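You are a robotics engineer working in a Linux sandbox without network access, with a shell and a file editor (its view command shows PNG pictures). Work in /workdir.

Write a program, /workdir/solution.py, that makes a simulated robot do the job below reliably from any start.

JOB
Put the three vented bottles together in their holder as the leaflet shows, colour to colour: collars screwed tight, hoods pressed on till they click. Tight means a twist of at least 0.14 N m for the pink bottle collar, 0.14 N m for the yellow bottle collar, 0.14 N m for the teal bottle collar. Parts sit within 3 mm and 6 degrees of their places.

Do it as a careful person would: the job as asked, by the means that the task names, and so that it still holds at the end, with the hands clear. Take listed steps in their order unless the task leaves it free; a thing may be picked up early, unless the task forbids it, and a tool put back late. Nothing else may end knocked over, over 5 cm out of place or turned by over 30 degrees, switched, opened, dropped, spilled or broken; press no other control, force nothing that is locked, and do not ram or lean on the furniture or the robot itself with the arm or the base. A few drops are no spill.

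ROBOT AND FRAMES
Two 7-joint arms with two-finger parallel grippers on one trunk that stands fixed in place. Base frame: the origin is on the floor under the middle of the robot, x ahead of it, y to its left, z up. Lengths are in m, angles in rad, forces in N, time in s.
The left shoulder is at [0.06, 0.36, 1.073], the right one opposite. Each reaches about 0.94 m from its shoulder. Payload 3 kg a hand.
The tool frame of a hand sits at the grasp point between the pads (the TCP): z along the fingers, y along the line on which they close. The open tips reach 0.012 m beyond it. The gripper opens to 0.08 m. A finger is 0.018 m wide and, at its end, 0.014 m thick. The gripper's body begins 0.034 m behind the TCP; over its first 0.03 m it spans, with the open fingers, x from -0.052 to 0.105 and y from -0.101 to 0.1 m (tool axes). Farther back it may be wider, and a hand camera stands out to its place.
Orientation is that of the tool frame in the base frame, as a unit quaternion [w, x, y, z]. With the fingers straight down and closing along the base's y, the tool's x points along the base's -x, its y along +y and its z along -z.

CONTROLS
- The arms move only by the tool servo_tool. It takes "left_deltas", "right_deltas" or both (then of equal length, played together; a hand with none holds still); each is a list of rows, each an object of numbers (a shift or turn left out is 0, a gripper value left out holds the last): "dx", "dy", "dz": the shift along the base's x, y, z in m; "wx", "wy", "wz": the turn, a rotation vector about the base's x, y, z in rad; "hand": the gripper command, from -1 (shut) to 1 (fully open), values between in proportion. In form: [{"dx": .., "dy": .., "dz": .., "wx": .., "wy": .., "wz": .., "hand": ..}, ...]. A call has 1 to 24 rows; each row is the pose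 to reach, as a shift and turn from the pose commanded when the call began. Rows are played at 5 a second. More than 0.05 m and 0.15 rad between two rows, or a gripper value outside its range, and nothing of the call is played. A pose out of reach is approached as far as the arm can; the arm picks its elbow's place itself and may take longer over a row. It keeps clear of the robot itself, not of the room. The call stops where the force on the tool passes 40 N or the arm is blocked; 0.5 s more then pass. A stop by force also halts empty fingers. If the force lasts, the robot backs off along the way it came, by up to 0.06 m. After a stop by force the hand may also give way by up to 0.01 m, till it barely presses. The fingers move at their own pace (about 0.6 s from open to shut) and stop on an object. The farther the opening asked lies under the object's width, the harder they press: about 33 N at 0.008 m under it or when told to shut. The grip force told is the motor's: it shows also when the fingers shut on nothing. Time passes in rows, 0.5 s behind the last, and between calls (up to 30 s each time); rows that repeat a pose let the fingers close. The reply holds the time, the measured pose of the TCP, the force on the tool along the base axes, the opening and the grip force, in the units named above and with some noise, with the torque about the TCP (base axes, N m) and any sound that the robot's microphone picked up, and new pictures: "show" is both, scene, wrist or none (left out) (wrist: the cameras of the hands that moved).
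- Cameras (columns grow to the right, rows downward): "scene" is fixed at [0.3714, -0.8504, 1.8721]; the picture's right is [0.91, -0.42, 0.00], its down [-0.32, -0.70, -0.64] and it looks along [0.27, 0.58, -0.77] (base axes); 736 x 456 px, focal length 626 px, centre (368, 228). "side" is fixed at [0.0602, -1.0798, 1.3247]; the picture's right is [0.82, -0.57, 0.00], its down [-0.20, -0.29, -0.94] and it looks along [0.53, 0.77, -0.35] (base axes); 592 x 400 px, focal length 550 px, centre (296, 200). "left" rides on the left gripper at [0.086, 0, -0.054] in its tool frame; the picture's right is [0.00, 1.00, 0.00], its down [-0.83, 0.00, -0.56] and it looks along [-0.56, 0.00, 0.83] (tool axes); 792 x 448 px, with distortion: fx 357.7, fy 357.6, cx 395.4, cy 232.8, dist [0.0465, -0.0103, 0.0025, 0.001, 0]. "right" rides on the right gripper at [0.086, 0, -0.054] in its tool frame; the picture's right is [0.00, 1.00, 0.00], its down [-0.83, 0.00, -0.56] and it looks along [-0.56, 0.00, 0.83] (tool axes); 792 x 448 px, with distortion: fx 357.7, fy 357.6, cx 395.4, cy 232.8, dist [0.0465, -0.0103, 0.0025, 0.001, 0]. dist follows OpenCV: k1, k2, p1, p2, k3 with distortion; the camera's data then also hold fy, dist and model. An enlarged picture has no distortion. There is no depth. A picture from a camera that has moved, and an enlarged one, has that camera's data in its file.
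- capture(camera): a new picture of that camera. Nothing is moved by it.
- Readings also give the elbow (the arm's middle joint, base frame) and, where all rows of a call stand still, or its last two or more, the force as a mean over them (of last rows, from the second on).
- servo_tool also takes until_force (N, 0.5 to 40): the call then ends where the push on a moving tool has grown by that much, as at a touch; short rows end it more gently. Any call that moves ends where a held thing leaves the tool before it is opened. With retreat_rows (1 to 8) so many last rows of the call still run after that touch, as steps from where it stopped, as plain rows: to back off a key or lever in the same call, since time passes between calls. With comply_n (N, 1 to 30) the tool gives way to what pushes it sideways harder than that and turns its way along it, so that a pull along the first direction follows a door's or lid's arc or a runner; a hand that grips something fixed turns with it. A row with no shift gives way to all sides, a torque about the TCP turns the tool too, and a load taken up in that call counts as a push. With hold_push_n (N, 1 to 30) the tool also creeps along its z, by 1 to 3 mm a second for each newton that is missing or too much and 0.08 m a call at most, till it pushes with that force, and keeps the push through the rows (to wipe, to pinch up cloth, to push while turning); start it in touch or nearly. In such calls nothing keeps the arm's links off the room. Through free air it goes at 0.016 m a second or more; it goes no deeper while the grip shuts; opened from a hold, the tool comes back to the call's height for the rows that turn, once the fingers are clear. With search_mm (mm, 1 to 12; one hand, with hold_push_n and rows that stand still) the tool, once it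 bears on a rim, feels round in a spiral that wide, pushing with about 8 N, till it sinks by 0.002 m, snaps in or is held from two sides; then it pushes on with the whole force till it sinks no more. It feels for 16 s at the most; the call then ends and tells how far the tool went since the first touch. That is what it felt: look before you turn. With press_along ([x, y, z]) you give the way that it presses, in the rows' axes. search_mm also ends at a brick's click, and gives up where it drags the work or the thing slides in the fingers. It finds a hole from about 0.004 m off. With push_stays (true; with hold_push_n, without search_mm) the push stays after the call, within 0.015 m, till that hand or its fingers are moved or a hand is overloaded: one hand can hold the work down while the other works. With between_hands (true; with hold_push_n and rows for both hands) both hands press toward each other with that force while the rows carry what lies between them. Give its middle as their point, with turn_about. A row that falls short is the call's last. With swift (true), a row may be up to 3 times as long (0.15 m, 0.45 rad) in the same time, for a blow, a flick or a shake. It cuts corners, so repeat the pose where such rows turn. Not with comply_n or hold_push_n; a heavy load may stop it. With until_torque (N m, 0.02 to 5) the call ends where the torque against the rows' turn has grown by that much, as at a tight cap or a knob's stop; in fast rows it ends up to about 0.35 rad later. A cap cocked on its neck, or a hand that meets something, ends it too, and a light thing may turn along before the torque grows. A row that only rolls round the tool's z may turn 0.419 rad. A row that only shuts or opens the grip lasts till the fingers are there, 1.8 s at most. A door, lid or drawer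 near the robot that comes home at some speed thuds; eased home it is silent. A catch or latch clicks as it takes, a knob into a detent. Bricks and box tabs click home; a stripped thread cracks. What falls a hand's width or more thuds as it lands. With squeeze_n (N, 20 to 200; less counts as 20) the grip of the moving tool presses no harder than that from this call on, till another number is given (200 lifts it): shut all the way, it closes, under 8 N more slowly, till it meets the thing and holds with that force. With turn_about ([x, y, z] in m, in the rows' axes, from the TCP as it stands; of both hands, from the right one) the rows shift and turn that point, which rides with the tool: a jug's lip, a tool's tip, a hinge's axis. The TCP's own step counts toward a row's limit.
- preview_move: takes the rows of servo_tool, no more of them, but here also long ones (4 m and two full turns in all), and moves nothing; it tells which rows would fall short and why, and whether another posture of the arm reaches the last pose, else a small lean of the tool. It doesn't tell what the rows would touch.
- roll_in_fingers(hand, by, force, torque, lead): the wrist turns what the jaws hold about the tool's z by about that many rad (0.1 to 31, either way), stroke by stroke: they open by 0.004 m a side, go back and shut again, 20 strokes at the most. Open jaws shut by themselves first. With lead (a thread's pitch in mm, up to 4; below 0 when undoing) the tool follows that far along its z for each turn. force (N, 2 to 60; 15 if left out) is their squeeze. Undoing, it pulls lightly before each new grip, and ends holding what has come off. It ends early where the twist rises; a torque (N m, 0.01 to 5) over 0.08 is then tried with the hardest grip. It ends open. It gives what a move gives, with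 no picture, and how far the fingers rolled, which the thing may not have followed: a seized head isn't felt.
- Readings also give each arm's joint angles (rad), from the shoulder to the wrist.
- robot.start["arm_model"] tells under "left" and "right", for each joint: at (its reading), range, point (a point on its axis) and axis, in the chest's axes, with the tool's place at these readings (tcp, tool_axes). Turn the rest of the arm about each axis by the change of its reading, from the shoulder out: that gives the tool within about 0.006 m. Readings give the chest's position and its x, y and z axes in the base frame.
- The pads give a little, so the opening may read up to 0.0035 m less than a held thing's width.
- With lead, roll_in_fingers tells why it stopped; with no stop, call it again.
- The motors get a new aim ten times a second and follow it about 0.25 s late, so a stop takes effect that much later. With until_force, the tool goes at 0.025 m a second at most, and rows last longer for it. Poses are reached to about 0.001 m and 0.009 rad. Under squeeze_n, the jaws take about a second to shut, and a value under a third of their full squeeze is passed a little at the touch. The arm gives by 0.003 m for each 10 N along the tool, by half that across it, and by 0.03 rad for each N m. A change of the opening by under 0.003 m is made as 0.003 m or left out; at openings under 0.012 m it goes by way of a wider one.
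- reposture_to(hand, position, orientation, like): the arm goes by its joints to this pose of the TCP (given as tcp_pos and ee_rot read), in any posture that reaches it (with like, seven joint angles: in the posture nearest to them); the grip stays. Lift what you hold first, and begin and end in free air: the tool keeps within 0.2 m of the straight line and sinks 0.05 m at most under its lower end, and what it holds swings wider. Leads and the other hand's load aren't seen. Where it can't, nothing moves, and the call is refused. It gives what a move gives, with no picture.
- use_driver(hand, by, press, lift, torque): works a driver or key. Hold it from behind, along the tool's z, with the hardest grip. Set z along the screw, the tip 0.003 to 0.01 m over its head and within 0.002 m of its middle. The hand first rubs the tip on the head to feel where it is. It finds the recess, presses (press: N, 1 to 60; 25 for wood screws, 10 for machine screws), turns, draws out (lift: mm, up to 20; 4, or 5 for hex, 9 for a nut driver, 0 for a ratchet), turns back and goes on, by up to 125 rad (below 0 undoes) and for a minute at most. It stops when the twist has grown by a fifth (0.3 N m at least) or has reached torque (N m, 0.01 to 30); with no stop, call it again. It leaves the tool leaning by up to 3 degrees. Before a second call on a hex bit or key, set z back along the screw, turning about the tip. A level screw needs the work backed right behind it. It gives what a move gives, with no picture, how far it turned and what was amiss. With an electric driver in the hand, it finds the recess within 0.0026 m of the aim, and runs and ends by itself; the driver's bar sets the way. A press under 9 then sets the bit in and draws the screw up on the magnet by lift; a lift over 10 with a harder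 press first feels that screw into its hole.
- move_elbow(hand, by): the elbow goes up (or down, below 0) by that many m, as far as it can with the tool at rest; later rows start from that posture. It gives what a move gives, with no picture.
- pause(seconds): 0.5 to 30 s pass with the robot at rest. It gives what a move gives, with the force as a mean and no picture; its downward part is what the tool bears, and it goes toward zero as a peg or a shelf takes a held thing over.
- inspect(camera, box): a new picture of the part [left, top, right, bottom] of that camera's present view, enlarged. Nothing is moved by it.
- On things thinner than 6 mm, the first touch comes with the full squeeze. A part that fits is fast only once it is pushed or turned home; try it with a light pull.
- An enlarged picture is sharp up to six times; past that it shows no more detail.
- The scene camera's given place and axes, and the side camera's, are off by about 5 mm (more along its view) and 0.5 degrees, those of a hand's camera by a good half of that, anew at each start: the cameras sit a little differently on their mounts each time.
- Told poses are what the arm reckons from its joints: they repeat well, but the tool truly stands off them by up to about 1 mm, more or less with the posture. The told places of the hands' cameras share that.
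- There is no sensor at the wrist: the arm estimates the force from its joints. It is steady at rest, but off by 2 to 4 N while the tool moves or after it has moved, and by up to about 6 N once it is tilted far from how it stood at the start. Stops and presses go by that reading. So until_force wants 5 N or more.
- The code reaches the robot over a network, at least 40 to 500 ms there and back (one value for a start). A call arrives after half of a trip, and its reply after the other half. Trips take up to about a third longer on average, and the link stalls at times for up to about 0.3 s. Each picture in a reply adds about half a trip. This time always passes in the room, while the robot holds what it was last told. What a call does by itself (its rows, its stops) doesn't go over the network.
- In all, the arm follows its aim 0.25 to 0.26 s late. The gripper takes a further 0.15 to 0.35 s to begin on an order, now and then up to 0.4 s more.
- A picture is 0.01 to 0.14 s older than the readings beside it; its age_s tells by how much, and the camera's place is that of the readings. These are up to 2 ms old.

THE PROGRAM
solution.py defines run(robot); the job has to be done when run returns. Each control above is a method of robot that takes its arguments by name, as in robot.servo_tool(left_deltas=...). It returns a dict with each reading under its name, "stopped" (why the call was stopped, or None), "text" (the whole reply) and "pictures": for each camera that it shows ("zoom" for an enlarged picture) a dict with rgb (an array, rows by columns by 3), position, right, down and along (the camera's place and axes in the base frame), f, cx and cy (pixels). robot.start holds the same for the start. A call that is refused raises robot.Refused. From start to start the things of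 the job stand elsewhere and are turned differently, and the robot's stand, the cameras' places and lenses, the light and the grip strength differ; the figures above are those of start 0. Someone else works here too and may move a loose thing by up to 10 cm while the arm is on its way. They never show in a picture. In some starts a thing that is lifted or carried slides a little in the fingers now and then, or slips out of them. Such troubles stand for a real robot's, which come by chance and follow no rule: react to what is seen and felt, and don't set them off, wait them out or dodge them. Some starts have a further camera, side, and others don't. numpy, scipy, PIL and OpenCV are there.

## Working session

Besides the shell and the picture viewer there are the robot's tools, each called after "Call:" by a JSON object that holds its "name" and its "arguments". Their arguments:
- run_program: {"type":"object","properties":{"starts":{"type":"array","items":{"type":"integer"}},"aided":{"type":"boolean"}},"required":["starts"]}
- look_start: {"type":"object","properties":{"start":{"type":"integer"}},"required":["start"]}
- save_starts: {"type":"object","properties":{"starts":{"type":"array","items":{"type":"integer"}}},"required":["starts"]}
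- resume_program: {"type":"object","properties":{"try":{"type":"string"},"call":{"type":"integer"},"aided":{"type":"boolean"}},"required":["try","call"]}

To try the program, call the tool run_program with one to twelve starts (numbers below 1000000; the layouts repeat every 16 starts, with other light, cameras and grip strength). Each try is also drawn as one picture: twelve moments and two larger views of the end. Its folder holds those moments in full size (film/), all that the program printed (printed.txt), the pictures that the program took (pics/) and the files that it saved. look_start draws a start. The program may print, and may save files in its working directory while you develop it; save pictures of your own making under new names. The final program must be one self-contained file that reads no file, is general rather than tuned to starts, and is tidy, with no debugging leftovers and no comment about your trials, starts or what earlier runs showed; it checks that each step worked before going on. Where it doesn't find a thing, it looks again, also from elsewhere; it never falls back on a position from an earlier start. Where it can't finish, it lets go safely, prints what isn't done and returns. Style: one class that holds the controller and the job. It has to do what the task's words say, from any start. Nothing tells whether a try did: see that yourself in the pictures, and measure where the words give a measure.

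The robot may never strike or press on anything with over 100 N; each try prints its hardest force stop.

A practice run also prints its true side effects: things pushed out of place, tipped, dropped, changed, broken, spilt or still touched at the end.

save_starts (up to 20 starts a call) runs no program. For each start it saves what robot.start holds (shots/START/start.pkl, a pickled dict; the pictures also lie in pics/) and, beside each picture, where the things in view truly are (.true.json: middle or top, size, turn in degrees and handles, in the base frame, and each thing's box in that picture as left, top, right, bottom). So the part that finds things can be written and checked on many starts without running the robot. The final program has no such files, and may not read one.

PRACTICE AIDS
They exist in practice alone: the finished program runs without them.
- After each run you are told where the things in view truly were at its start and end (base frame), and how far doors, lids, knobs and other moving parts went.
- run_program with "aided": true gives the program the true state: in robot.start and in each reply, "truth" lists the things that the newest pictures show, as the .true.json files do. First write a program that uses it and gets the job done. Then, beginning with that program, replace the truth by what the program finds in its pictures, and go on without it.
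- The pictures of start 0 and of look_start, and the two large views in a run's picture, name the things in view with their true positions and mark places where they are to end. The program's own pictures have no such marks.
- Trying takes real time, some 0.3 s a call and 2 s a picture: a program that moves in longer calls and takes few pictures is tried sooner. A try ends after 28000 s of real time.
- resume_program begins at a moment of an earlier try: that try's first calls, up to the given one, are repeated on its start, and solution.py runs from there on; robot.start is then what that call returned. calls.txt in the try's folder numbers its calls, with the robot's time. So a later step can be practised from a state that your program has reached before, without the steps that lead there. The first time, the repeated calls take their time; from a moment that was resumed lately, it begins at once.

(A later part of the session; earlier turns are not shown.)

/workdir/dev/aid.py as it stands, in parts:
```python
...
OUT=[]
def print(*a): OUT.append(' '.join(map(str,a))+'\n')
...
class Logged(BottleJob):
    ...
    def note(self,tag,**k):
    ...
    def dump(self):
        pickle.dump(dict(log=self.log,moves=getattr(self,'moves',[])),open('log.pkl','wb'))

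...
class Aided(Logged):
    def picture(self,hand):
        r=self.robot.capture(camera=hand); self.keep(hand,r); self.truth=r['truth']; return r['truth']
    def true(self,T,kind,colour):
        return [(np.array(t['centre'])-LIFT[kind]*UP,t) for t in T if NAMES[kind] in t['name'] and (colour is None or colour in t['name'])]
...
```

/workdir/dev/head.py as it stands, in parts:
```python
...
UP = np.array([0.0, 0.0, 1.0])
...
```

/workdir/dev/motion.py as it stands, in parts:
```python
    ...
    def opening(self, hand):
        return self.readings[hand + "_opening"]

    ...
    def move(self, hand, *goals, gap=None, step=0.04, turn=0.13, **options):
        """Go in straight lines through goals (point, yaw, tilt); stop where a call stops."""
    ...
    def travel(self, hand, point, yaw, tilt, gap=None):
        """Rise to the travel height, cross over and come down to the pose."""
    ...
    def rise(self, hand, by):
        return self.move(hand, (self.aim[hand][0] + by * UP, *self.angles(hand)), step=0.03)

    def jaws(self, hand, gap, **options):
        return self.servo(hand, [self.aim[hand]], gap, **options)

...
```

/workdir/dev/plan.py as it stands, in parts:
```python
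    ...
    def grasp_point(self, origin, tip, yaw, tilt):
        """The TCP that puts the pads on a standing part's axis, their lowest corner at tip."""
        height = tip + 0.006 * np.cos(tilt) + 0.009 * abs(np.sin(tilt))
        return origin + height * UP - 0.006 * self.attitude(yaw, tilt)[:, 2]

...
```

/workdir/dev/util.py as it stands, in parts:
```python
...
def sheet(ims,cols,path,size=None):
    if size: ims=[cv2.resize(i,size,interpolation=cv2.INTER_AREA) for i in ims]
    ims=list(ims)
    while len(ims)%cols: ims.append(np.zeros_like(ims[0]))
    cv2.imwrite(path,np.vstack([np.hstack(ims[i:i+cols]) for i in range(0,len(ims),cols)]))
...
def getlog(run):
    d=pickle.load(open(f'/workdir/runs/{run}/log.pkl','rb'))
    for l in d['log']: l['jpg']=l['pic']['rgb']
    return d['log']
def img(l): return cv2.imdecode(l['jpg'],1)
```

View /tmp/v/a.png

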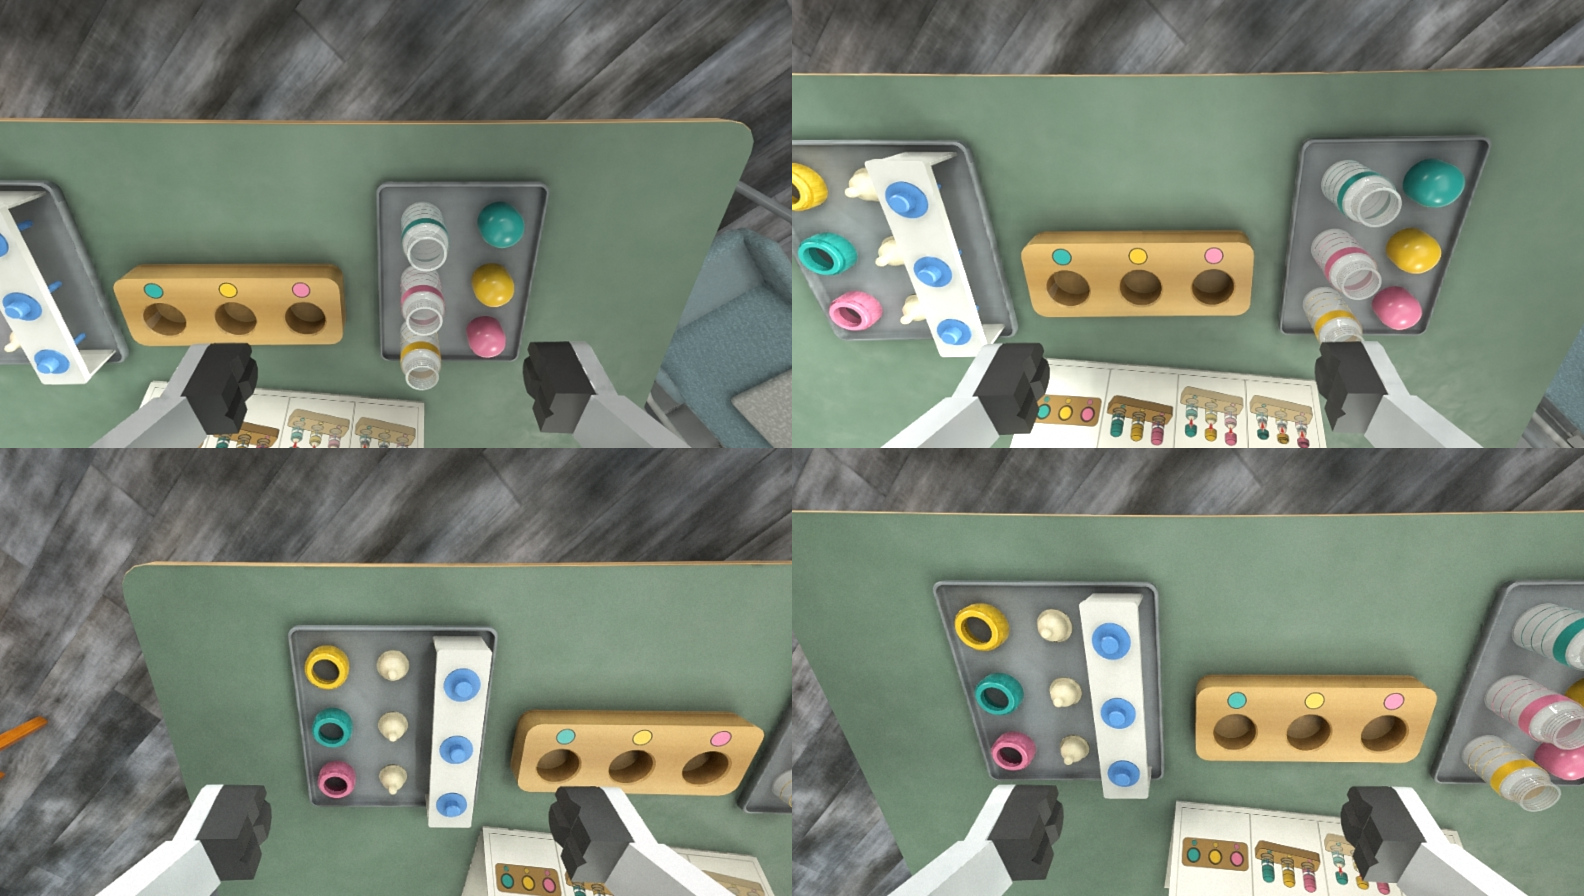

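View /tmp/v/c.png

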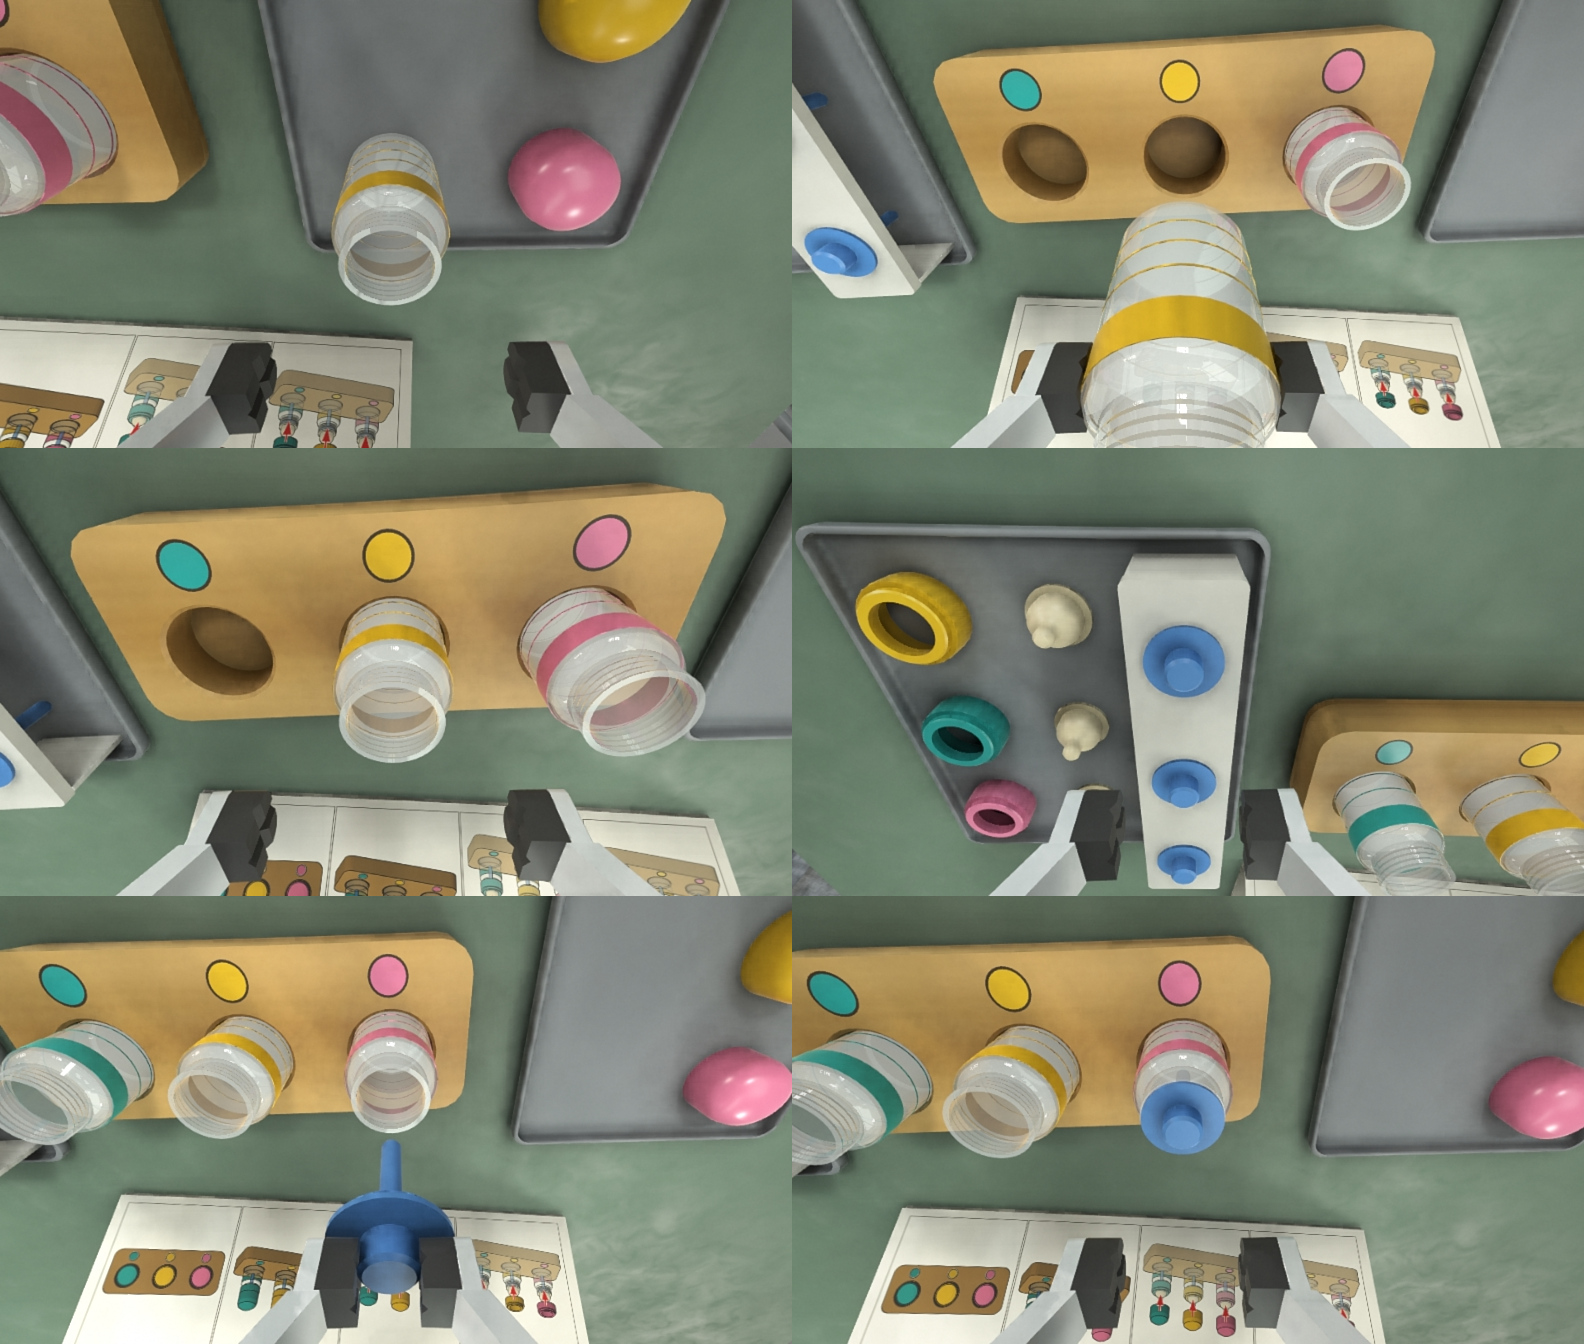

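View /tmp/v/d.png

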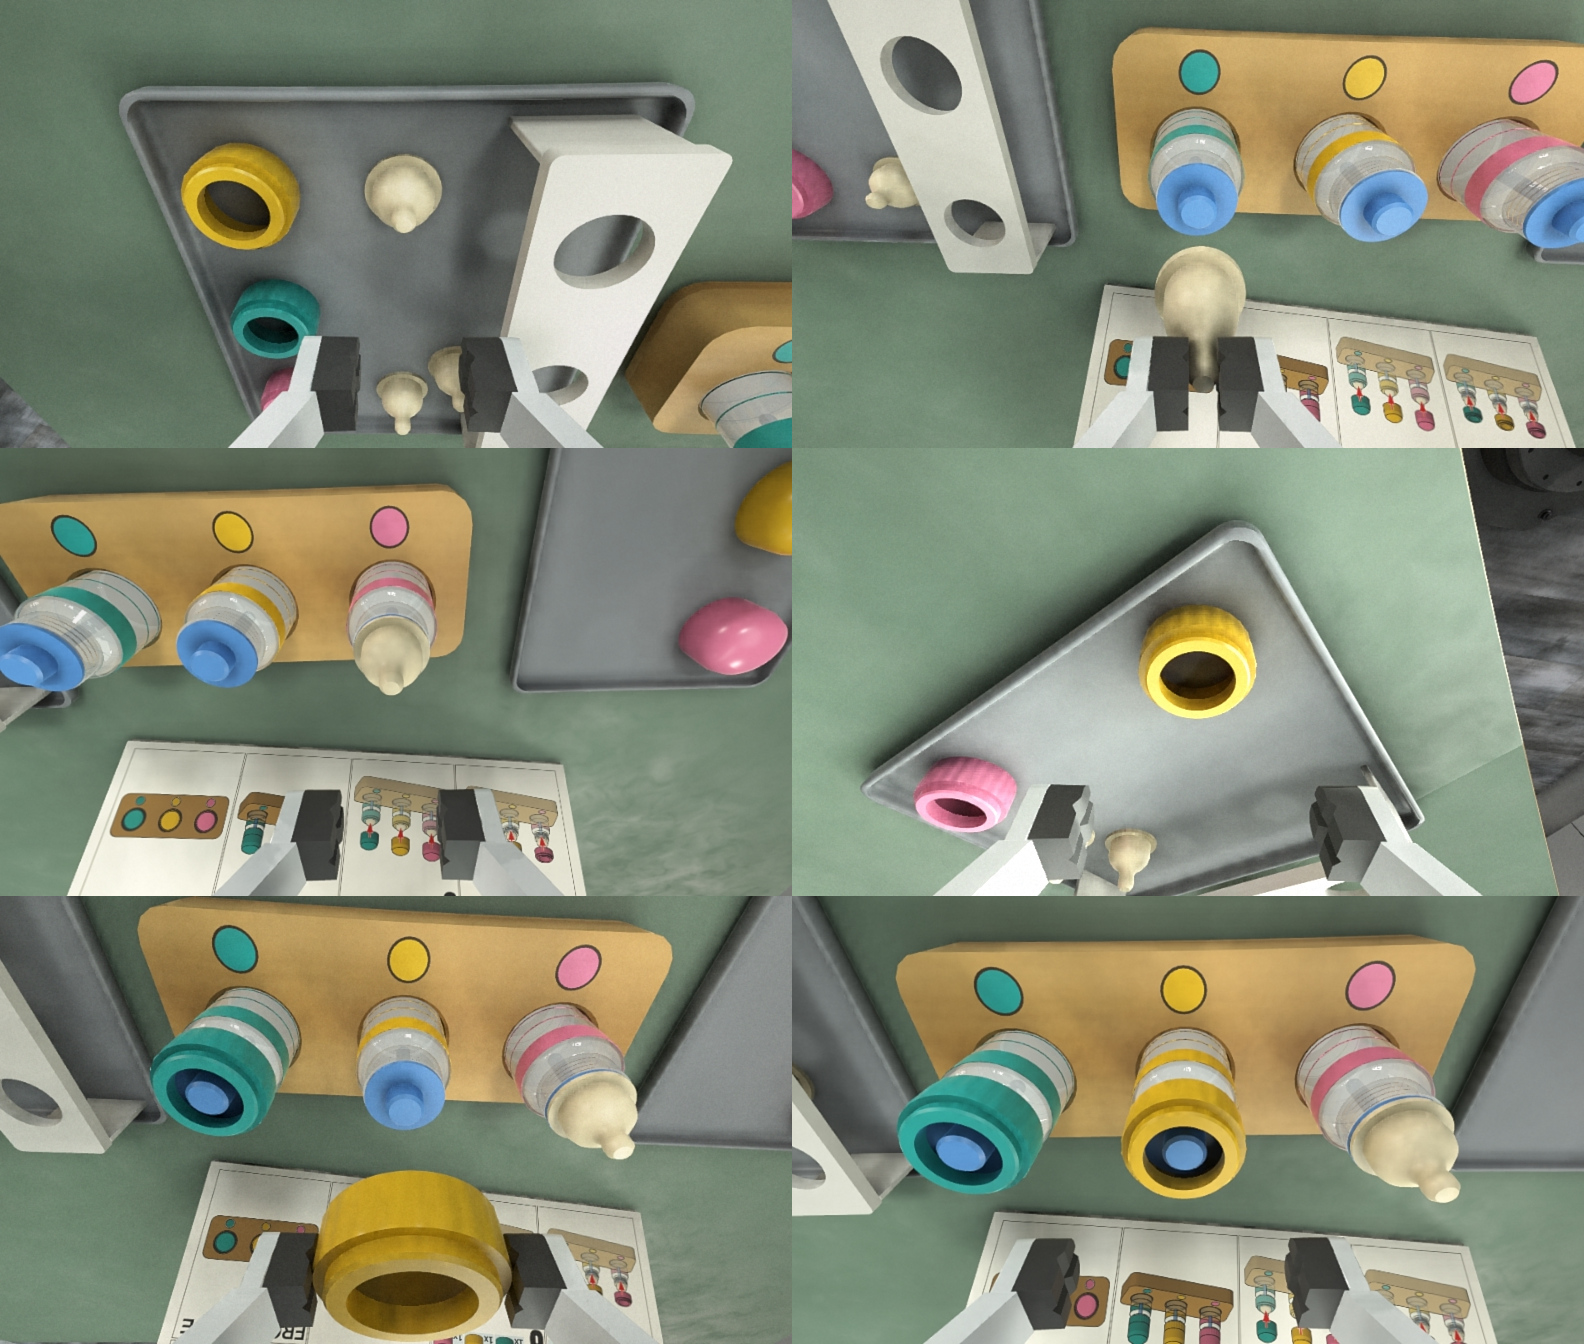

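View /tmp/v/e.png

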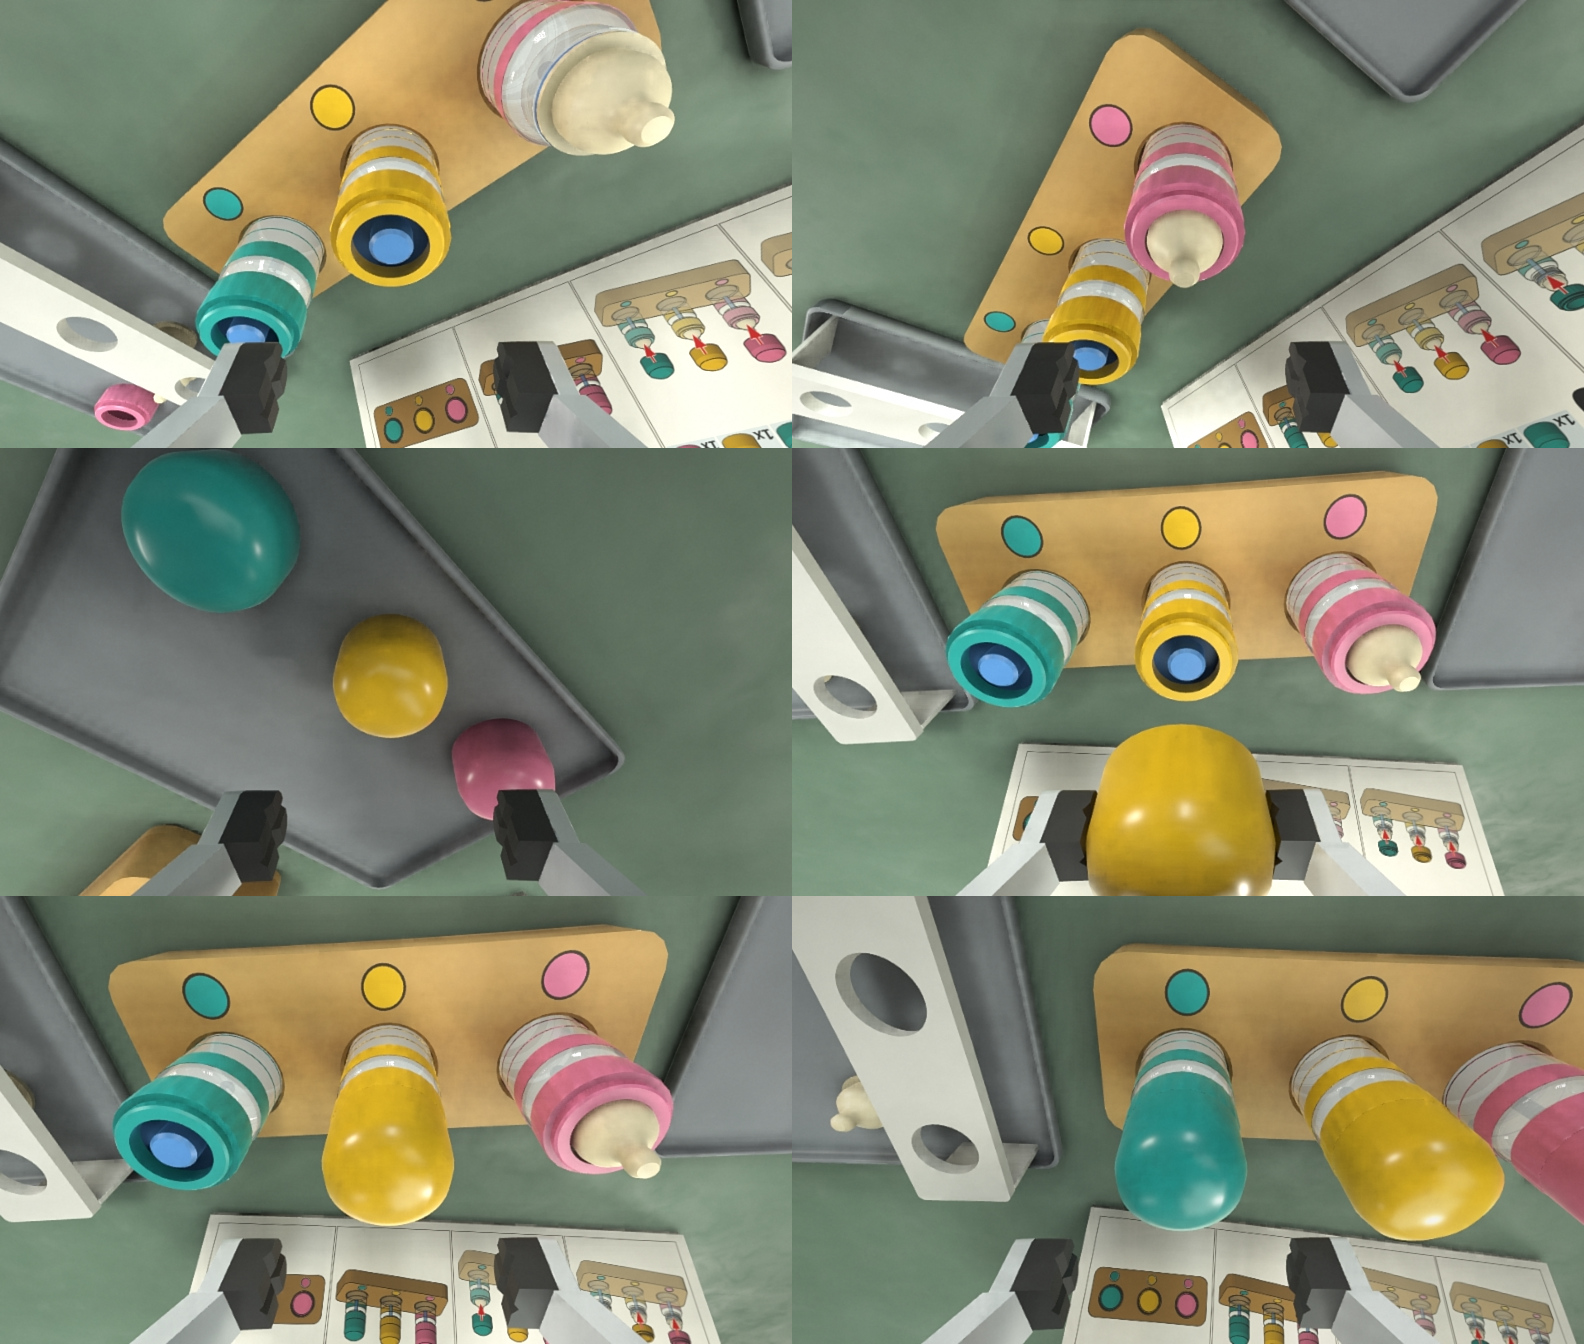

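```bash
cd /workdir; for s in 3 5; do echo == $s; head -24 runs/010_start$s/out.txt | cut -c1-200; done; for s in 2 10 13; do echo == $s; grep -v -E "plan|grip|push|stroke" runs/010_start$s/out.txt | cut -c1-170| head -30; done
```

```text
== 3
[68] plan cost=0.011 hand=left tilt=0.0 pick_yaw=-0.013 put_yaw=0.03 well=teal goal=[0.723 0.023 0.748] teal bottle [0.596 0.353 0.744]
[83] grip F[0.2, 0.3, 1.1] Tz0.02 p[0.5956, 0.3532, 0.8061] o0.0507 g30.8 
[92] put short=-0.0 F[-0.2, -0.3, 1.9] Tz-0.05 p[0.7234, 0.0236, 0.8103] o0.0507 g31.1 TOUCH
   moved bottle teal [ 0.    -0.008  0.071] 2
[95] plan cost=0.011 hand=left tilt=0.0 pick_yaw=-0.011 put_yaw=-0.032 well=pink goal=[0.723 0.203 0.748] pink bottle [0.681 0.353 0.744]
[100] !! left [0.6813, 0.3529, 0.8918] 0.0678 [] row 13 (left hand): the force on the tool passed its limit at 40 N (the reading
SETBACK stopped in row 13 (left hand): the force on the tool passed its limit at 40 N (the readings are from after the stop); the commanded pose is now the measured one
   at setback [0.6813, 0.3529, 0.8918] 0.0678 [([0.681, 0.353, 0.787], 0)]
   now [([0.681, 0.353, 0.787], 0)]
[104] plan cost=0.011 hand=left tilt=0.0 pick_yaw=-0.011 put_yaw=-0.032 well=pink goal=[0.723 0.203 0.748] pink bottle [0.681 0.353 0.744]
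   moved bottle pink [0.002 0.002 0.   ] 0
[110] !! left [0.6866, 0.3517, 0.8865] 0.0678 [] row 3 (left hand): the force on the tool passed its limit at 45 N (the readings
SETBACK the fingers met something at the bottle
   at setback [0.6873, 0.3514, 0.8864] 0.0707 [([0.685, 0.369, 0.787], 0)]
   now [([0.685, 0.372, 0.787], 0)]
[116] plan cost=0.013 hand=left tilt=0.0 pick_yaw=0.019 put_yaw=-0.032 well=pink goal=[0.723 0.203 0.748] pink bottle [0.685 0.372 0.744]
[122] !! left [0.6884, 0.3701, 0.8864] 0.0678 [] row 3 (left hand): the force on the tool passed its limit at 42 N (the readings
SETBACK the fingers met something at the bottle
   at setback [0.6883, 0.3701, 0.886] 0.0677 [([0.687, 0.39, 0.787], 0)]
   now [([0.687, 0.39, 0.787], 0)]
[128] plan cost=0.02 hand=left tilt=0.0 pick_yaw=0.048 put_yaw=-0.032 well=pink goal=[0.723 0.203 0.748] pink bottle [0.687 0.39  0.744]
SETBACK the fingers met something at the bottle
   at setback [0.6869, 0.3899, 0.8077] 0.0675 [([0.687, 0.39, 0.787], 0)]
   now [([0.687, 0.39, 0.787], 0)]
== 5
[52] plan cost=0.011 hand=left tilt=0.0 pick_yaw=0.005 put_yaw=0.038 well=teal goal=[ 0.582 -0.047  0.748] teal bottle [0.454 0.282 0.744]
[64] grip F[0.2, -1.9, 0.8] Tz0.07 p[0.4543, 0.2822, 0.8059] o0.0507 g28.7 
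[71] put short=0.0225 F[-1.0, -0.2, -0.3] Tz-0.05 p[0.5817, -0.0475, 0.8328] o0.0507 g29.3 TOUCH
SETBACK the bottle did not go down
   at setback [0.5817, -0.0475, 0.8328] 0.0507 [([0.582, -0.048, 0.814], 0)]
   now [([0.582, -0.038, 0.981], 1)]
[74] plan cost=0.012 hand=left tilt=0.0 pick_yaw=0.039 put_yaw=-0.01 well=pink goal=[0.582 0.133 0.748] pink bottle [0.539 0.282 0.744]
   moved bottle pink [ 0.001 -0.006  0.001] 3
[80] !! left [0.5439, 0.2753, 0.8819] 0.0677 [] row 2 (left hand): the force on the tool passed its limit at 47 N (the readings
SETBACK the fingers met something at the bottle
   at setback [0.5444, 0.2761, 0.8818] 0.0677 [([0.54, 0.274, 0.787], 0)]
   now [([0.54, 0.274, 0.787], 0)]
[84] plan cost=0.008 hand=left tilt=0.0 pick_yaw=0.023 put_yaw=-0.01 well=pink goal=[0.582 0.133 0.748] pink bottle [0.54  0.274 0.744]
[88] !! left [0.5441, 0.2731, 0.8819] 0.0677 [] row 3 (left hand): the force on the tool passed its limit at 54 N (the readings
SETBACK the fingers met something at the bottle
   at setback [0.5447, 0.2732, 0.8817] 0.0677 [([0.54, 0.274, 0.787], 0)]
   now [([0.54, 0.274, 0.787], 0)]
[92] plan cost=0.008 hand=left tilt=0.0 pick_yaw=0.023 put_yaw=-0.01 well=pink goal=[0.582 0.133 0.748] pink bottle [0.54  0.274 0.744]
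[96] !! left [0.5437, 0.274, 0.8819] 0.0677 [] row 3 (left hand): the force on the tool passed its limit at 41 N (the readings
SETBACK the fingers met something at the bottle
   at setback [0.5433, 0.2744, 0.8819] 0.0677 [([0.54, 0.274, 0.787], 0)]
   now [([0.54, 0.274, 0.787], 0)]
== 2
   SLID [ 0.0017 -0.0003 -0.0008] 0 0.0505
[85] put short=0.0231 F[0.7, -1.4, -0.2] Tz-0.12 p[0.7585, 0.0841, 0.833] o0.0505 g27.2 TOUCH
SETBACK the bottle did not go down
   at setback [0.7585, 0.0841, 0.833] 0.0505 [([0.758, 0.084, 0.814], 0)]
   now [([0.758, 0.084, 0.791], 0)]
[106] put short=-0.0002 F[0.3, 0.0, 0.9] Tz-0.06 p[0.7589, 0.0845, 0.8102] o0.0505 g26.7 TOUCH
[127] put short=-0.0001 F[-0.6, -0.8, 0.2] Tz0.06 p[0.764, 0.1741, 0.8098] o0.0505 g26.7 TOUCH
[148] put short=0.0228 F[0.4, 0.2, 0.2] Tz-0.03 p[0.7516, -0.0057, 0.8328] o0.0505 g26.9 TOUCH
SETBACK the bottle did not go down
   at setback [0.7516, -0.0057, 0.8328] 0.0505 [([0.752, -0.006, 0.813], 0)]
   now [([0.752, -0.006, 0.791], 0)]
[176] put short=0.0008 F[-0.3, -0.2, 1.0] Tz0.14 p[0.7513, -0.006, 0.8092] o0.051 g27.4 TOUCH
[197] put short=-0.0005 F[0.2, 1.0, 1.7] Tz-0.04 p[0.7511, -0.0054, 0.8498] o0.0168 g27.0 TOUCH
[225] put short=-0.0004 F[-0.5, -0.4, 0.0] Tz0.31 p[0.7646, 0.1741, 0.8499] o0.0168 g27.1 TOUCH
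   SLID [-0.0003  0.0019  0.0001] 0 0.0168
[250] put short=-0.0008 F[0.4, 0.4, 1.8] Tz-0.2 p[0.7563, 0.083, 0.8522] o0.0168 g27.1 TOUCH
[271] put short=-0.0023 F[0.2, -0.4, 0.8] Tz-0.06 p[0.7514, -0.0049, 0.8691] o0.0096 g6.4 TOUCH
   moved teat None [0.027 0.06  0.   ] 0
SETBACK the teat is not where it was
   at setback [0.6193, -0.2161, 0.8542] 0.0278 [([0.658, -0.163, 0.761], 0), ([0.716, -0.223, 0.761], 0), ([0.751, -0.005, 0.853], 0)]
   now [([0.658, -0.163, 0.761], 0), ([0.716, -0.223, 0.761], 0), ([0.751, -0.005, 0.853], 0)]
   SLID [-0.0002  0.0018  0.0007] 0 0.009
[312] put short=0.0081 F[1.3, 0.1, -1.4] Tz0.01 p[0.7559, 0.0842, 0.8818] o0.0093 g5.6 TOUCH
SETBACK the teat did not go down
   at setback [0.7559, 0.0842, 0.8818] 0.0093 [([0.658, -0.163, 0.761], 0), ([0.758, 0.085, 0.861], 1), ([0.751, -0.005, 0.853], 0)]
   now [([0.658, -0.163, 0.761], 0), ([0.757, 0.085, 0.853], 0), ([0.751, -0.005, 0.853], 0)]
== 10
[70] put short=0.0002 F[-0.9, 0.7, 0.6] Tz0.08 p[0.7935, 0.0619, 0.811] o0.0499 g24.4 TOUCH
[86] put short=0.0236 F[-1.2, 2.2, -1.4] Tz-0.02 p[0.7922, -0.0279, 0.8349] o0.0505 g24.6 TOUCH
SETBACK the bottle did not go down
   at setback [0.7922, -0.0279, 0.8349] 0.0505 [([0.794, -0.028, 0.814], 0)]
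   now [([0.793, -0.028, 0.791], 0)]
[107] put short=0.0226 F[0.8, 0.0, 0.8] Tz0.12 p[0.7931, -0.0277, 0.8346] o0.0502 g24.9 TOUCH
SETBACK the bottle did not go down
   at setback [0.7931, -0.0277, 0.8346] 0.0502 [([0.794, -0.028, 0.814], 0)]
   now [([0.792, -0.029, 0.791], 0)]
[123] put short=0.0001 F[2.0, 1.3, 1.9] Tz0.18 p[0.7919, -0.028, 0.8115] o0.0496 g24.2 TOUCH
[141] put short=0.0008 F[0.5, 0.4, -0.3] Tz0.28 p[0.7927, -0.1183, 0.8123] o0.0496 g24.5 TOUCH
[157] put short=-0.0004 F[1.8, 1.1, 2.9] Tz0.32 p[0.7947, -0.1191, 0.8498] o0.0171 g22.6 TOUCH
[173] put short=-0.0004 F[0.2, 0.4, 1.2] Tz0.3 p[0.7943, -0.028, 0.8515] o0.0168 g23.3 TOUCH
[190] put short=-0.0005 F[1.1, -0.7, 0.0] Tz0.15 p[0.7926, 0.0612, 0.8523] o0.0168 g22.2 TOUCH
[204] !! right [0.7516, -0.3292, 0.8103] 0.0075 [] row 1 (right hand): the held thing left the tool; the commanded pose is now the
SETBACK stopped in row 1 (right hand): the held thing left the tool; the commanded pose is now the measured one
   at setback [0.7516, -0.3292, 0.8103] 0.0075 [([0.667, -0.329, 0.761], 0), ([0.753, -0.329, 0.761], 0), ([0.837, -0.329, 0.761], 0)]
   now [([0.667, -0.329, 0.761], 0), ([0.753, -0.329, 0.761], 0), ([0.837, -0.329, 0.761], 0)]
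[215] !! right [0.7527, -0.3295, 0.8188] 0.0116 [] row 2 (right hand): the held thing left the tool; the commanded pose is now the
SETBACK stopped in row 2 (right hand): the held thing left the tool; the commanded pose is now the measured one
   at setback [0.7527, -0.3295, 0.8188] 0.0116 [([0.667, -0.329, 0.761], 0), ([0.756, -0.329, 0.761], 0), ([0.837, -0.329, 0.761], 0)]
   now [([0.667, -0.329, 0.761], 0), ([0.756, -0.329, 0.761], 0), ([0.837, -0.329, 0.761], 0)]
== 13
[68] put short=0.0228 F[-1.4, -1.3, 1.2] Tz0.01 p[0.7592, 0.078, 0.8332] o0.0504 g29.9 TOUCH
SETBACK the bottle did not go down
   at setback [0.7592, 0.078, 0.8332] 0.0504 [([0.759, 0.078, 0.815], 0)]
   now [([0.758, 0.078, 0.791], 0)]
[83] put short=0.0227 F[-0.5, -0.4, 1.5] Tz0.03 p[0.7584, 0.0781, 0.8327] o0.0508 g30.6 TOUCH
SETBACK the bottle did not go down
   at setback [0.7584, 0.0781, 0.8327] 0.0508 [([0.759, 0.078, 0.814], 0)]
   now [([0.758, 0.078, 0.791], 0)]
[97] put short=0.0228 F[-1.4, -1.6, 2.1] Tz-0.1 p[0.7594, 0.0776, 0.8329] o0.0504 g30.0 TOUCH
SETBACK the bottle did not go down
   at setback [0.7594, 0.0776, 0.8329] 0.0504 [([0.758, 0.078, 0.814], 0)]
   now [([0.758, 0.078, 0.791], 0)]
[111] put short=0.0232 F[0.0, -0.5, -0.1] Tz-0.1 p[0.7583, 0.0779, 0.8334] o0.0504 g30.5 TOUCH
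SETBACK the bottle did not go down
   at setback [0.7583, 0.0779, 0.8334] 0.0504 [([0.759, 0.078, 0.814], 0)]
   now [([0.758, 0.077, 0.791], 0)]
```

```bash
cd /workdir; python3 -c "
import sys; sys.path.insert(0,'dev')
from util import *
ims=[]
for r,idx in (('010_start3',(17,18)),('010_start5',(17,18,19))):
    L=getlog(r)
    for i in idx:
        l=L[i]; print(r,i,l['stack'][-2:],l['pose'][0],l['opening'],[(t['name'],t['centre'],t['tilt'],t.get('size')) for t in l['truth'] if 'teal vented' in t['name'] or 'holder' in t['name']])
        ims.append(cv2.resize(img(l)[148:448,196:596],None,fx=1.5,fy=1.5,interpolation=cv2.INTER_CUBIC))
sheet(ims,3,'/tmp/v/a.png')
"; grep -n "" runs/010_start3/calls.txt | sed -n 50,75p | cut -c1-220
```

```text
010_start3 17 ['put', 'view_from'] [0.7227 0.0225 0.9353] 0.0507 [('bamboo bottle holder', [0.711, 0.113, 0.758], 0, [0.275, 0.105, 0.036]), ('teal vented bottle', [0.723, 0.023, 0.916], 1, [0.051, 0.05, 0.086])]
010_start3 18 ['put', 'view_from'] [0.7227 0.0235 0.8794] 0.0677 [('bamboo bottle holder', [0.712, 0.109, 0.758], 0, [0.275, 0.105, 0.036]), ('teal vented bottle', [0.723, 0.015, 0.862], 2, [0.051, 0.05, 0.086])]
010_start5 17 ['put', 'view_from'] [ 0.5823 -0.0468  0.9343] 0.0507 [('bamboo bottle holder', [0.57, 0.043, 0.758], 0, [0.275, 0.105, 0.036]), ('teal vented bottle', [0.582, -0.047, 0.915], 0, [0.051, 0.05, 0.086])]
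010_start5 18 ['run', 'recover'] [ 0.5817 -0.0475  0.8328] 0.0507 [('bamboo bottle holder', [0.57, 0.043, 0.758], 0, [0.275, 0.105, 0.036]), ('teal vented bottle', [0.582, -0.048, 0.814], 0, [0.051, 0.05, 0.086])]
010_start5 19 ['run', 'recover'] [ 0.5818 -0.0468  0.9998] 0.0677 [('bamboo bottle holder', [0.57, 0.043, 0.758], 0, [0.275, 0.105, 0.036]), ('teal vented bottle', [0.582, -0.038, 0.981], 1, [0.051, 0.05, 0.086])]
50:50 102.4 s servo_tool
51:51 104.2 s servo_tool
52:52 104.7 s capture
53:53 105.5 s capture
54:54 107.7 s servo_tool
55:55 108.3 s capture
56:56 110.1 s servo_tool
57:57 111.5 s servo_tool
58:58 112.2 s capture
59:59 114.2 s servo_tool
60:60 116.1 s servo_tool
61:61 116.7 s capture
62:62 117.4 s capture
63:63 119.8 s servo_tool
64:64 120.4 s capture
65:65 122.2 s servo_tool
66:66 123.7 s servo_tool
67:67 124.3 s capture
68:68 125.8 s servo_tool
69:69 127.7 s servo_tool
70:70 128.4 s capture
71:71 129.2 s capture
72:72 131.7 s servo_tool
73:73 132.3 s capture
74:74 134.3 s servo_tool
75:75 137.4 s servo_tool
```

View /tmp/v/a.png

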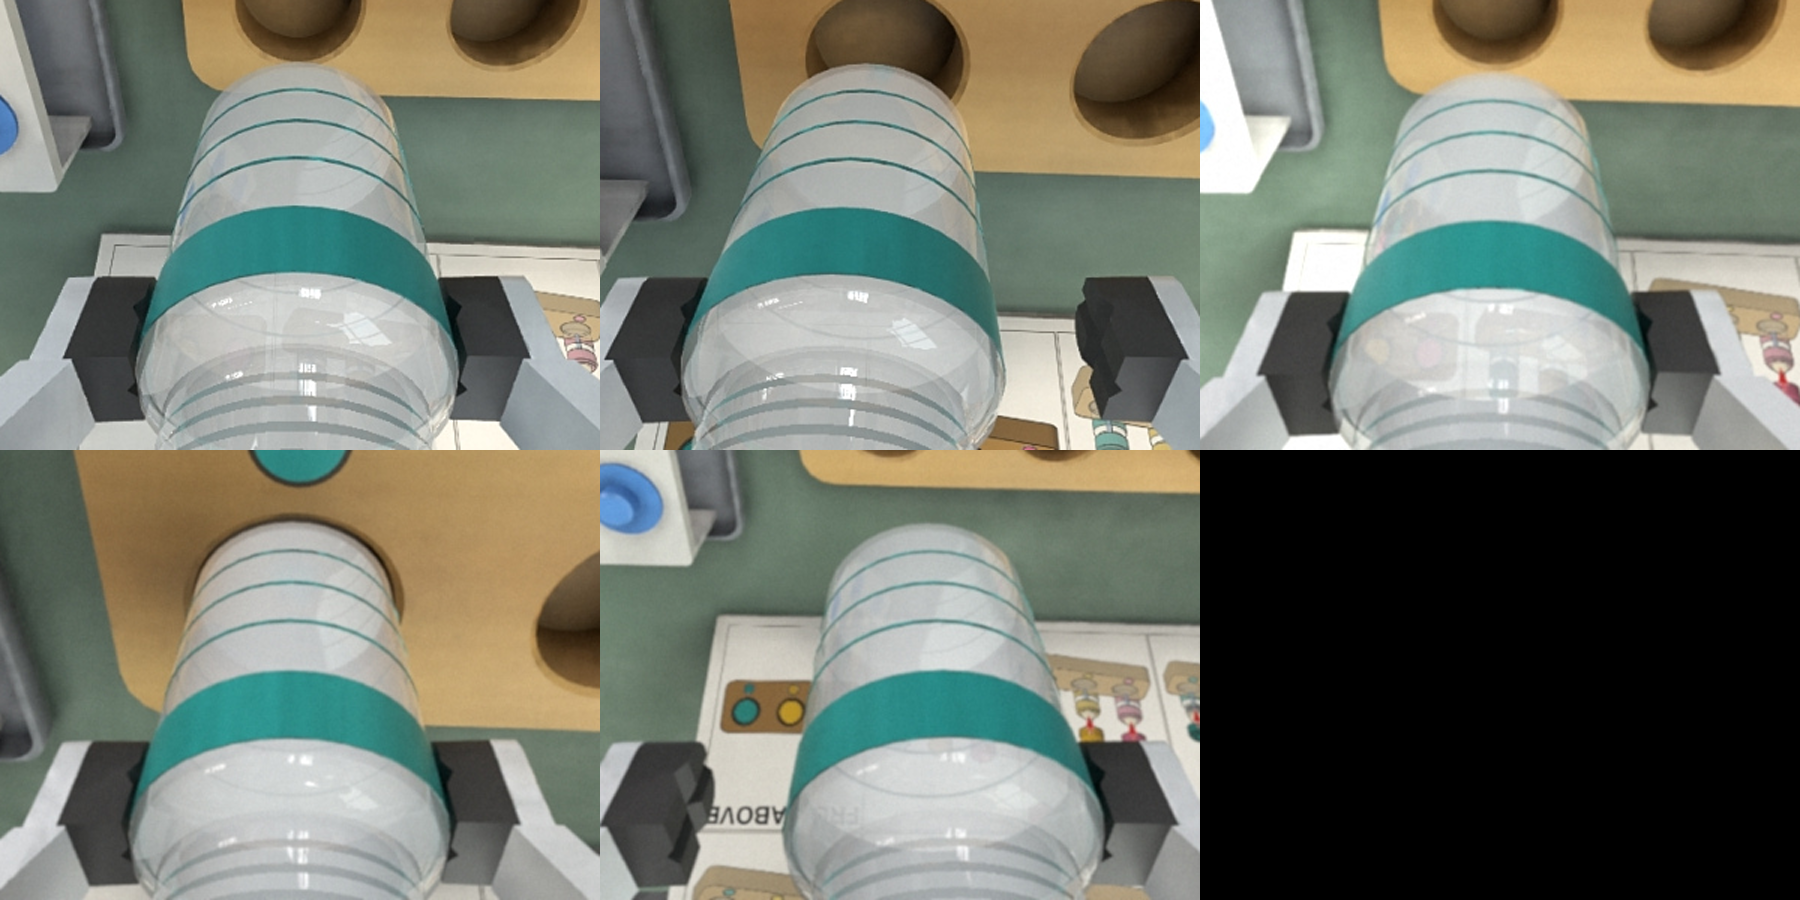

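```bash
cd /workdir; cat > dev/exp1.py <<'EOF'
class Exp(Aided):
    def run(self):
        T=self.robot.start['truth']; rng=np.random.default_rng(1)
        hand='left'
        for kind,colour,tip,sq,n,gap in (('bottle','teal',0.074,30,12,0.06),('bottle','teal',0.074,20,8,0.06),('hood','teal',0.006,200,8,0.064),('bottle','teal',0.05,20,12,0.068),('bottle','teal',0.05,30,12,0.068)):
            if not self.true(T,kind,colour): T=self.robot.capture(camera='scene')['truth']
            at=self.true(T,kind,colour)[0][0]; res=[]
            for i in range(n):
                yaw=rng.uniform(-0.25,0.25)+(0 if kind=='bottle' else -1.0)
                p=self.grasp_point(at,tip,yaw,0)+rng.normal(0,0.0007,3)*[1,1,0.3]
                self.travel(hand,p+0.05*UP,yaw,0,gap)
                r=self.move(hand,(p,yaw,0),step=0.02)
                r=self.jaws(hand,0,squeeze_n=sq); o=self.opening(hand); g=r['left_grasp_force']
                self.move(hand,(p+0.02*UP,yaw,0),(p+0.02*UP,yaw,0),(p+0.0005*UP,yaw,0),step=0.01)
                self.jaws(hand,gap); self.rise(hand,0.03)
                T=self.picture(hand); a,t=self.true(T,kind,colour)[0]
                stuck=a[2]-at[2]>0.01; res.append((o,g,round(1000*(a[2]-at[2])),t['tilt']))
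                k=0
                while stuck and k<4:
                    k+=1
                    self.move(hand,(p+0.0005*UP,yaw,0),step=0.005,until_force=6)
                    if k==1: self.jaws(hand,0,squeeze_n=20); self.jaws(hand,gap)
                    if k==2: r=self.move(hand,(p-0.006*UP,yaw,0),step=0.005,until_force=10); self.note('push',reply=r)
                    if k==3: r=self.move(hand,(p-0.012*UP,yaw,0),step=0.005,until_force=25); self.note('push',reply=r)
                    if k==4: self.jaws(hand,0.08)
                    self.rise(hand,0.03); T=self.picture(hand); a,t=self.true(T,kind,colour)[0]; stuck=a[2]-at[2]>0.01
                    print('  free attempt',k,stuck,t['tilt'])
                if stuck or t['tilt']>10: print(kind,tip,sq,res); return
                at=a
            print(kind,tip,sq,res); self.rise(hand,0.08)
def run(robot):
    job=Exp(robot)
    try: job.run()
    finally:
        job.dump(); open('out.txt','w').write(''.join(OUT))
EOF
cat dev/head.py dev/motion.py dev/plan.py dev/skills.py dev/aid.py dev/exp1.py > solution.py
```

```text
(no output)
```

Call:
{"name": "run_program", "arguments": {"starts": [3,5], "aided": true}}

```text
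start 3: the program ran to its end; ended at 571 s after 329 calls; force stops 5, the hardest at 40 N; side effects: wj feeder2 is still touched; picture: runs/011_start3/film.png
truly, at the start (base frame, m): bamboo bottle holder middle [0.711, 0.113, 0.758], turned -90.0 degrees; pink vented bottle middle [0.681, 0.353, 0.787], turned -90.0 degrees; blue vent tube middle [0.596, -0.112, 0.78], turned -90.0 degrees; latex teat middle [0.596, -0.187, 0.761], turned -90.0 degrees; yellow vented bottle middle [0.766, 0.353, 0.787], turned -90.0 degrees; blue vent tube middle [0.681, -0.112, 0.78], turned -90.0 degrees; latex teat middle [0.681, -0.187, 0.761], turned -90.0 degrees; teal vented bottle middle [0.596, 0.353, 0.787], turned -90.0 degrees; blue vent tube middle [0.766, -0.112, 0.78], turned -90.0 degrees; latex teat middle [0.766, -0.187, 0.761], turned -90.0 degrees; pink bottle collar middle [0.766, -0.265, 0.755], turned -135.0 degrees; pink bottle hood middle [0.766, 0.446, 0.762], turned -135.0 degrees; yellow bottle collar middle [0.596, -0.265, 0.755], turned -135.0 degrees; yellow bottle hood middle [0.681, 0.446, 0.762], turned -135.0 degrees; teal bottle collar middle [0.681, -0.265, 0.755], turned -135.0 degrees; teal bottle hood middle [0.596, 0.446, 0.762], turned -135.0 degrees
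truly, at the end (base frame, m): bamboo bottle holder middle [0.711, 0.113, 0.758], turned -90.0 degrees; pink vented bottle middle [0.694, 0.358, 0.787], turned -89.0 degrees; blue vent tube middle [0.596, -0.112, 0.78], turned -90.0 degrees; latex teat middle [0.596, -0.187, 0.761], turned -90.0 degrees; yellow vented bottle middle [0.78, 0.361, 0.787], turned -88.0 degrees; blue vent tube middle [0.681, -0.112, 0.78], turned -90.0 degrees; latex teat middle [0.681, -0.187, 0.761], turned -90.0 degrees; teal vented bottle middle [0.606, 0.332, 0.818], turned -93.0 degrees; blue vent tube middle [0.766, -0.112, 0.78], turned -90.0 degrees; latex teat middle [0.766, -0.187, 0.761], turned -90.0 degrees; pink bottle collar middle [0.766, -0.265, 0.755], turned -135.0 degrees; pink bottle hood middle [0.777, 0.453, 0.762], turned -134.0 degrees; yellow bottle collar middle [0.596, -0.265, 0.755], turned -135.0 degrees; yellow bottle hood middle [0.691, 0.451, 0.762], turned -134.0 degrees; teal bottle collar middle [0.681, -0.265, 0.755], turned -135.0 degrees; teal bottle hood middle [0.586, 0.443, 0.762], turned -133.0 degrees

start 5: the program ran to its end; ended at 309 s after 223 calls; force stops 11, the hardest at 40 N; side effects: wj feeder2 is still touched; picture: runs/011_start5/film.png
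truly, at the start (base frame, m): bamboo bottle holder middle [0.57, 0.043, 0.758], turned -90.0 degrees; pink vented bottle middle [0.539, 0.282, 0.787], turned -90.0 degrees; blue vent tube middle [0.455, -0.183, 0.78], turned -90.0 degrees; latex teat middle [0.455, -0.258, 0.761], turned -90.0 degrees; yellow vented bottle middle [0.624, 0.283, 0.787], turned -90.0 degrees; blue vent tube middle [0.54, -0.183, 0.78], turned -90.0 degrees; latex teat middle [0.54, -0.258, 0.761], turned -90.0 degrees; teal vented bottle middle [0.454, 0.282, 0.787], turned -90.0 degrees; blue vent tube middle [0.625, -0.183, 0.78], turned -90.0 degrees; latex teat middle [0.625, -0.258, 0.761], turned -90.0 degrees; pink bottle collar middle [0.625, -0.336, 0.755], turned -135.0 degrees; pink bottle hood middle [0.624, 0.376, 0.762], turned -135.0 degrees; yellow bottle collar middle [0.455, -0.336, 0.755], turned -135.0 degrees; yellow bottle hood middle [0.539, 0.375, 0.762], turned -135.0 degrees; teal bottle collar middle [0.54, -0.336, 0.755], turned -135.0 degrees; teal bottle hood middle [0.454, 0.375, 0.762], turned -135.0 degrees
truly, at the end (base frame, m): bamboo bottle holder middle [0.57, 0.043, 0.758], turned -90.0 degrees; pink vented bottle middle [0.542, 0.286, 0.787], turned -89.0 degrees; blue vent tube middle [0.455, -0.183, 0.78], turned -90.0 degrees; latex teat middle [0.455, -0.258, 0.761], turned -90.0 degrees; yellow vented bottle middle [0.629, 0.287, 0.787], turned -89.0 degrees; blue vent tube middle [0.54, -0.183, 0.78], turned -90.0 degrees; latex teat middle [0.54, -0.258, 0.761], turned -90.0 degrees; teal vented bottle middle [0.455, 0.303, 0.818], turned -92.0 degrees; blue vent tube middle [0.625, -0.183, 0.78], turned -90.0 degrees; latex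 teat middle [0.625, -0.258, 0.761], turned -90.0 degrees; pink bottle collar middle [0.625, -0.336, 0.755], turned -135.0 degrees; pink bottle hood middle [0.63, 0.38, 0.762], turned -135.0 degrees; yellow bottle collar middle [0.455, -0.336, 0.755], turned -135.0 degrees; yellow bottle hood middle [0.544, 0.379, 0.762], turned -135.0 degrees; teal bottle collar middle [0.54, -0.336, 0.755], turned -135.0 degrees; teal bottle hood middle [0.443, 0.373, 0.762], turned -140.0 degrees
```

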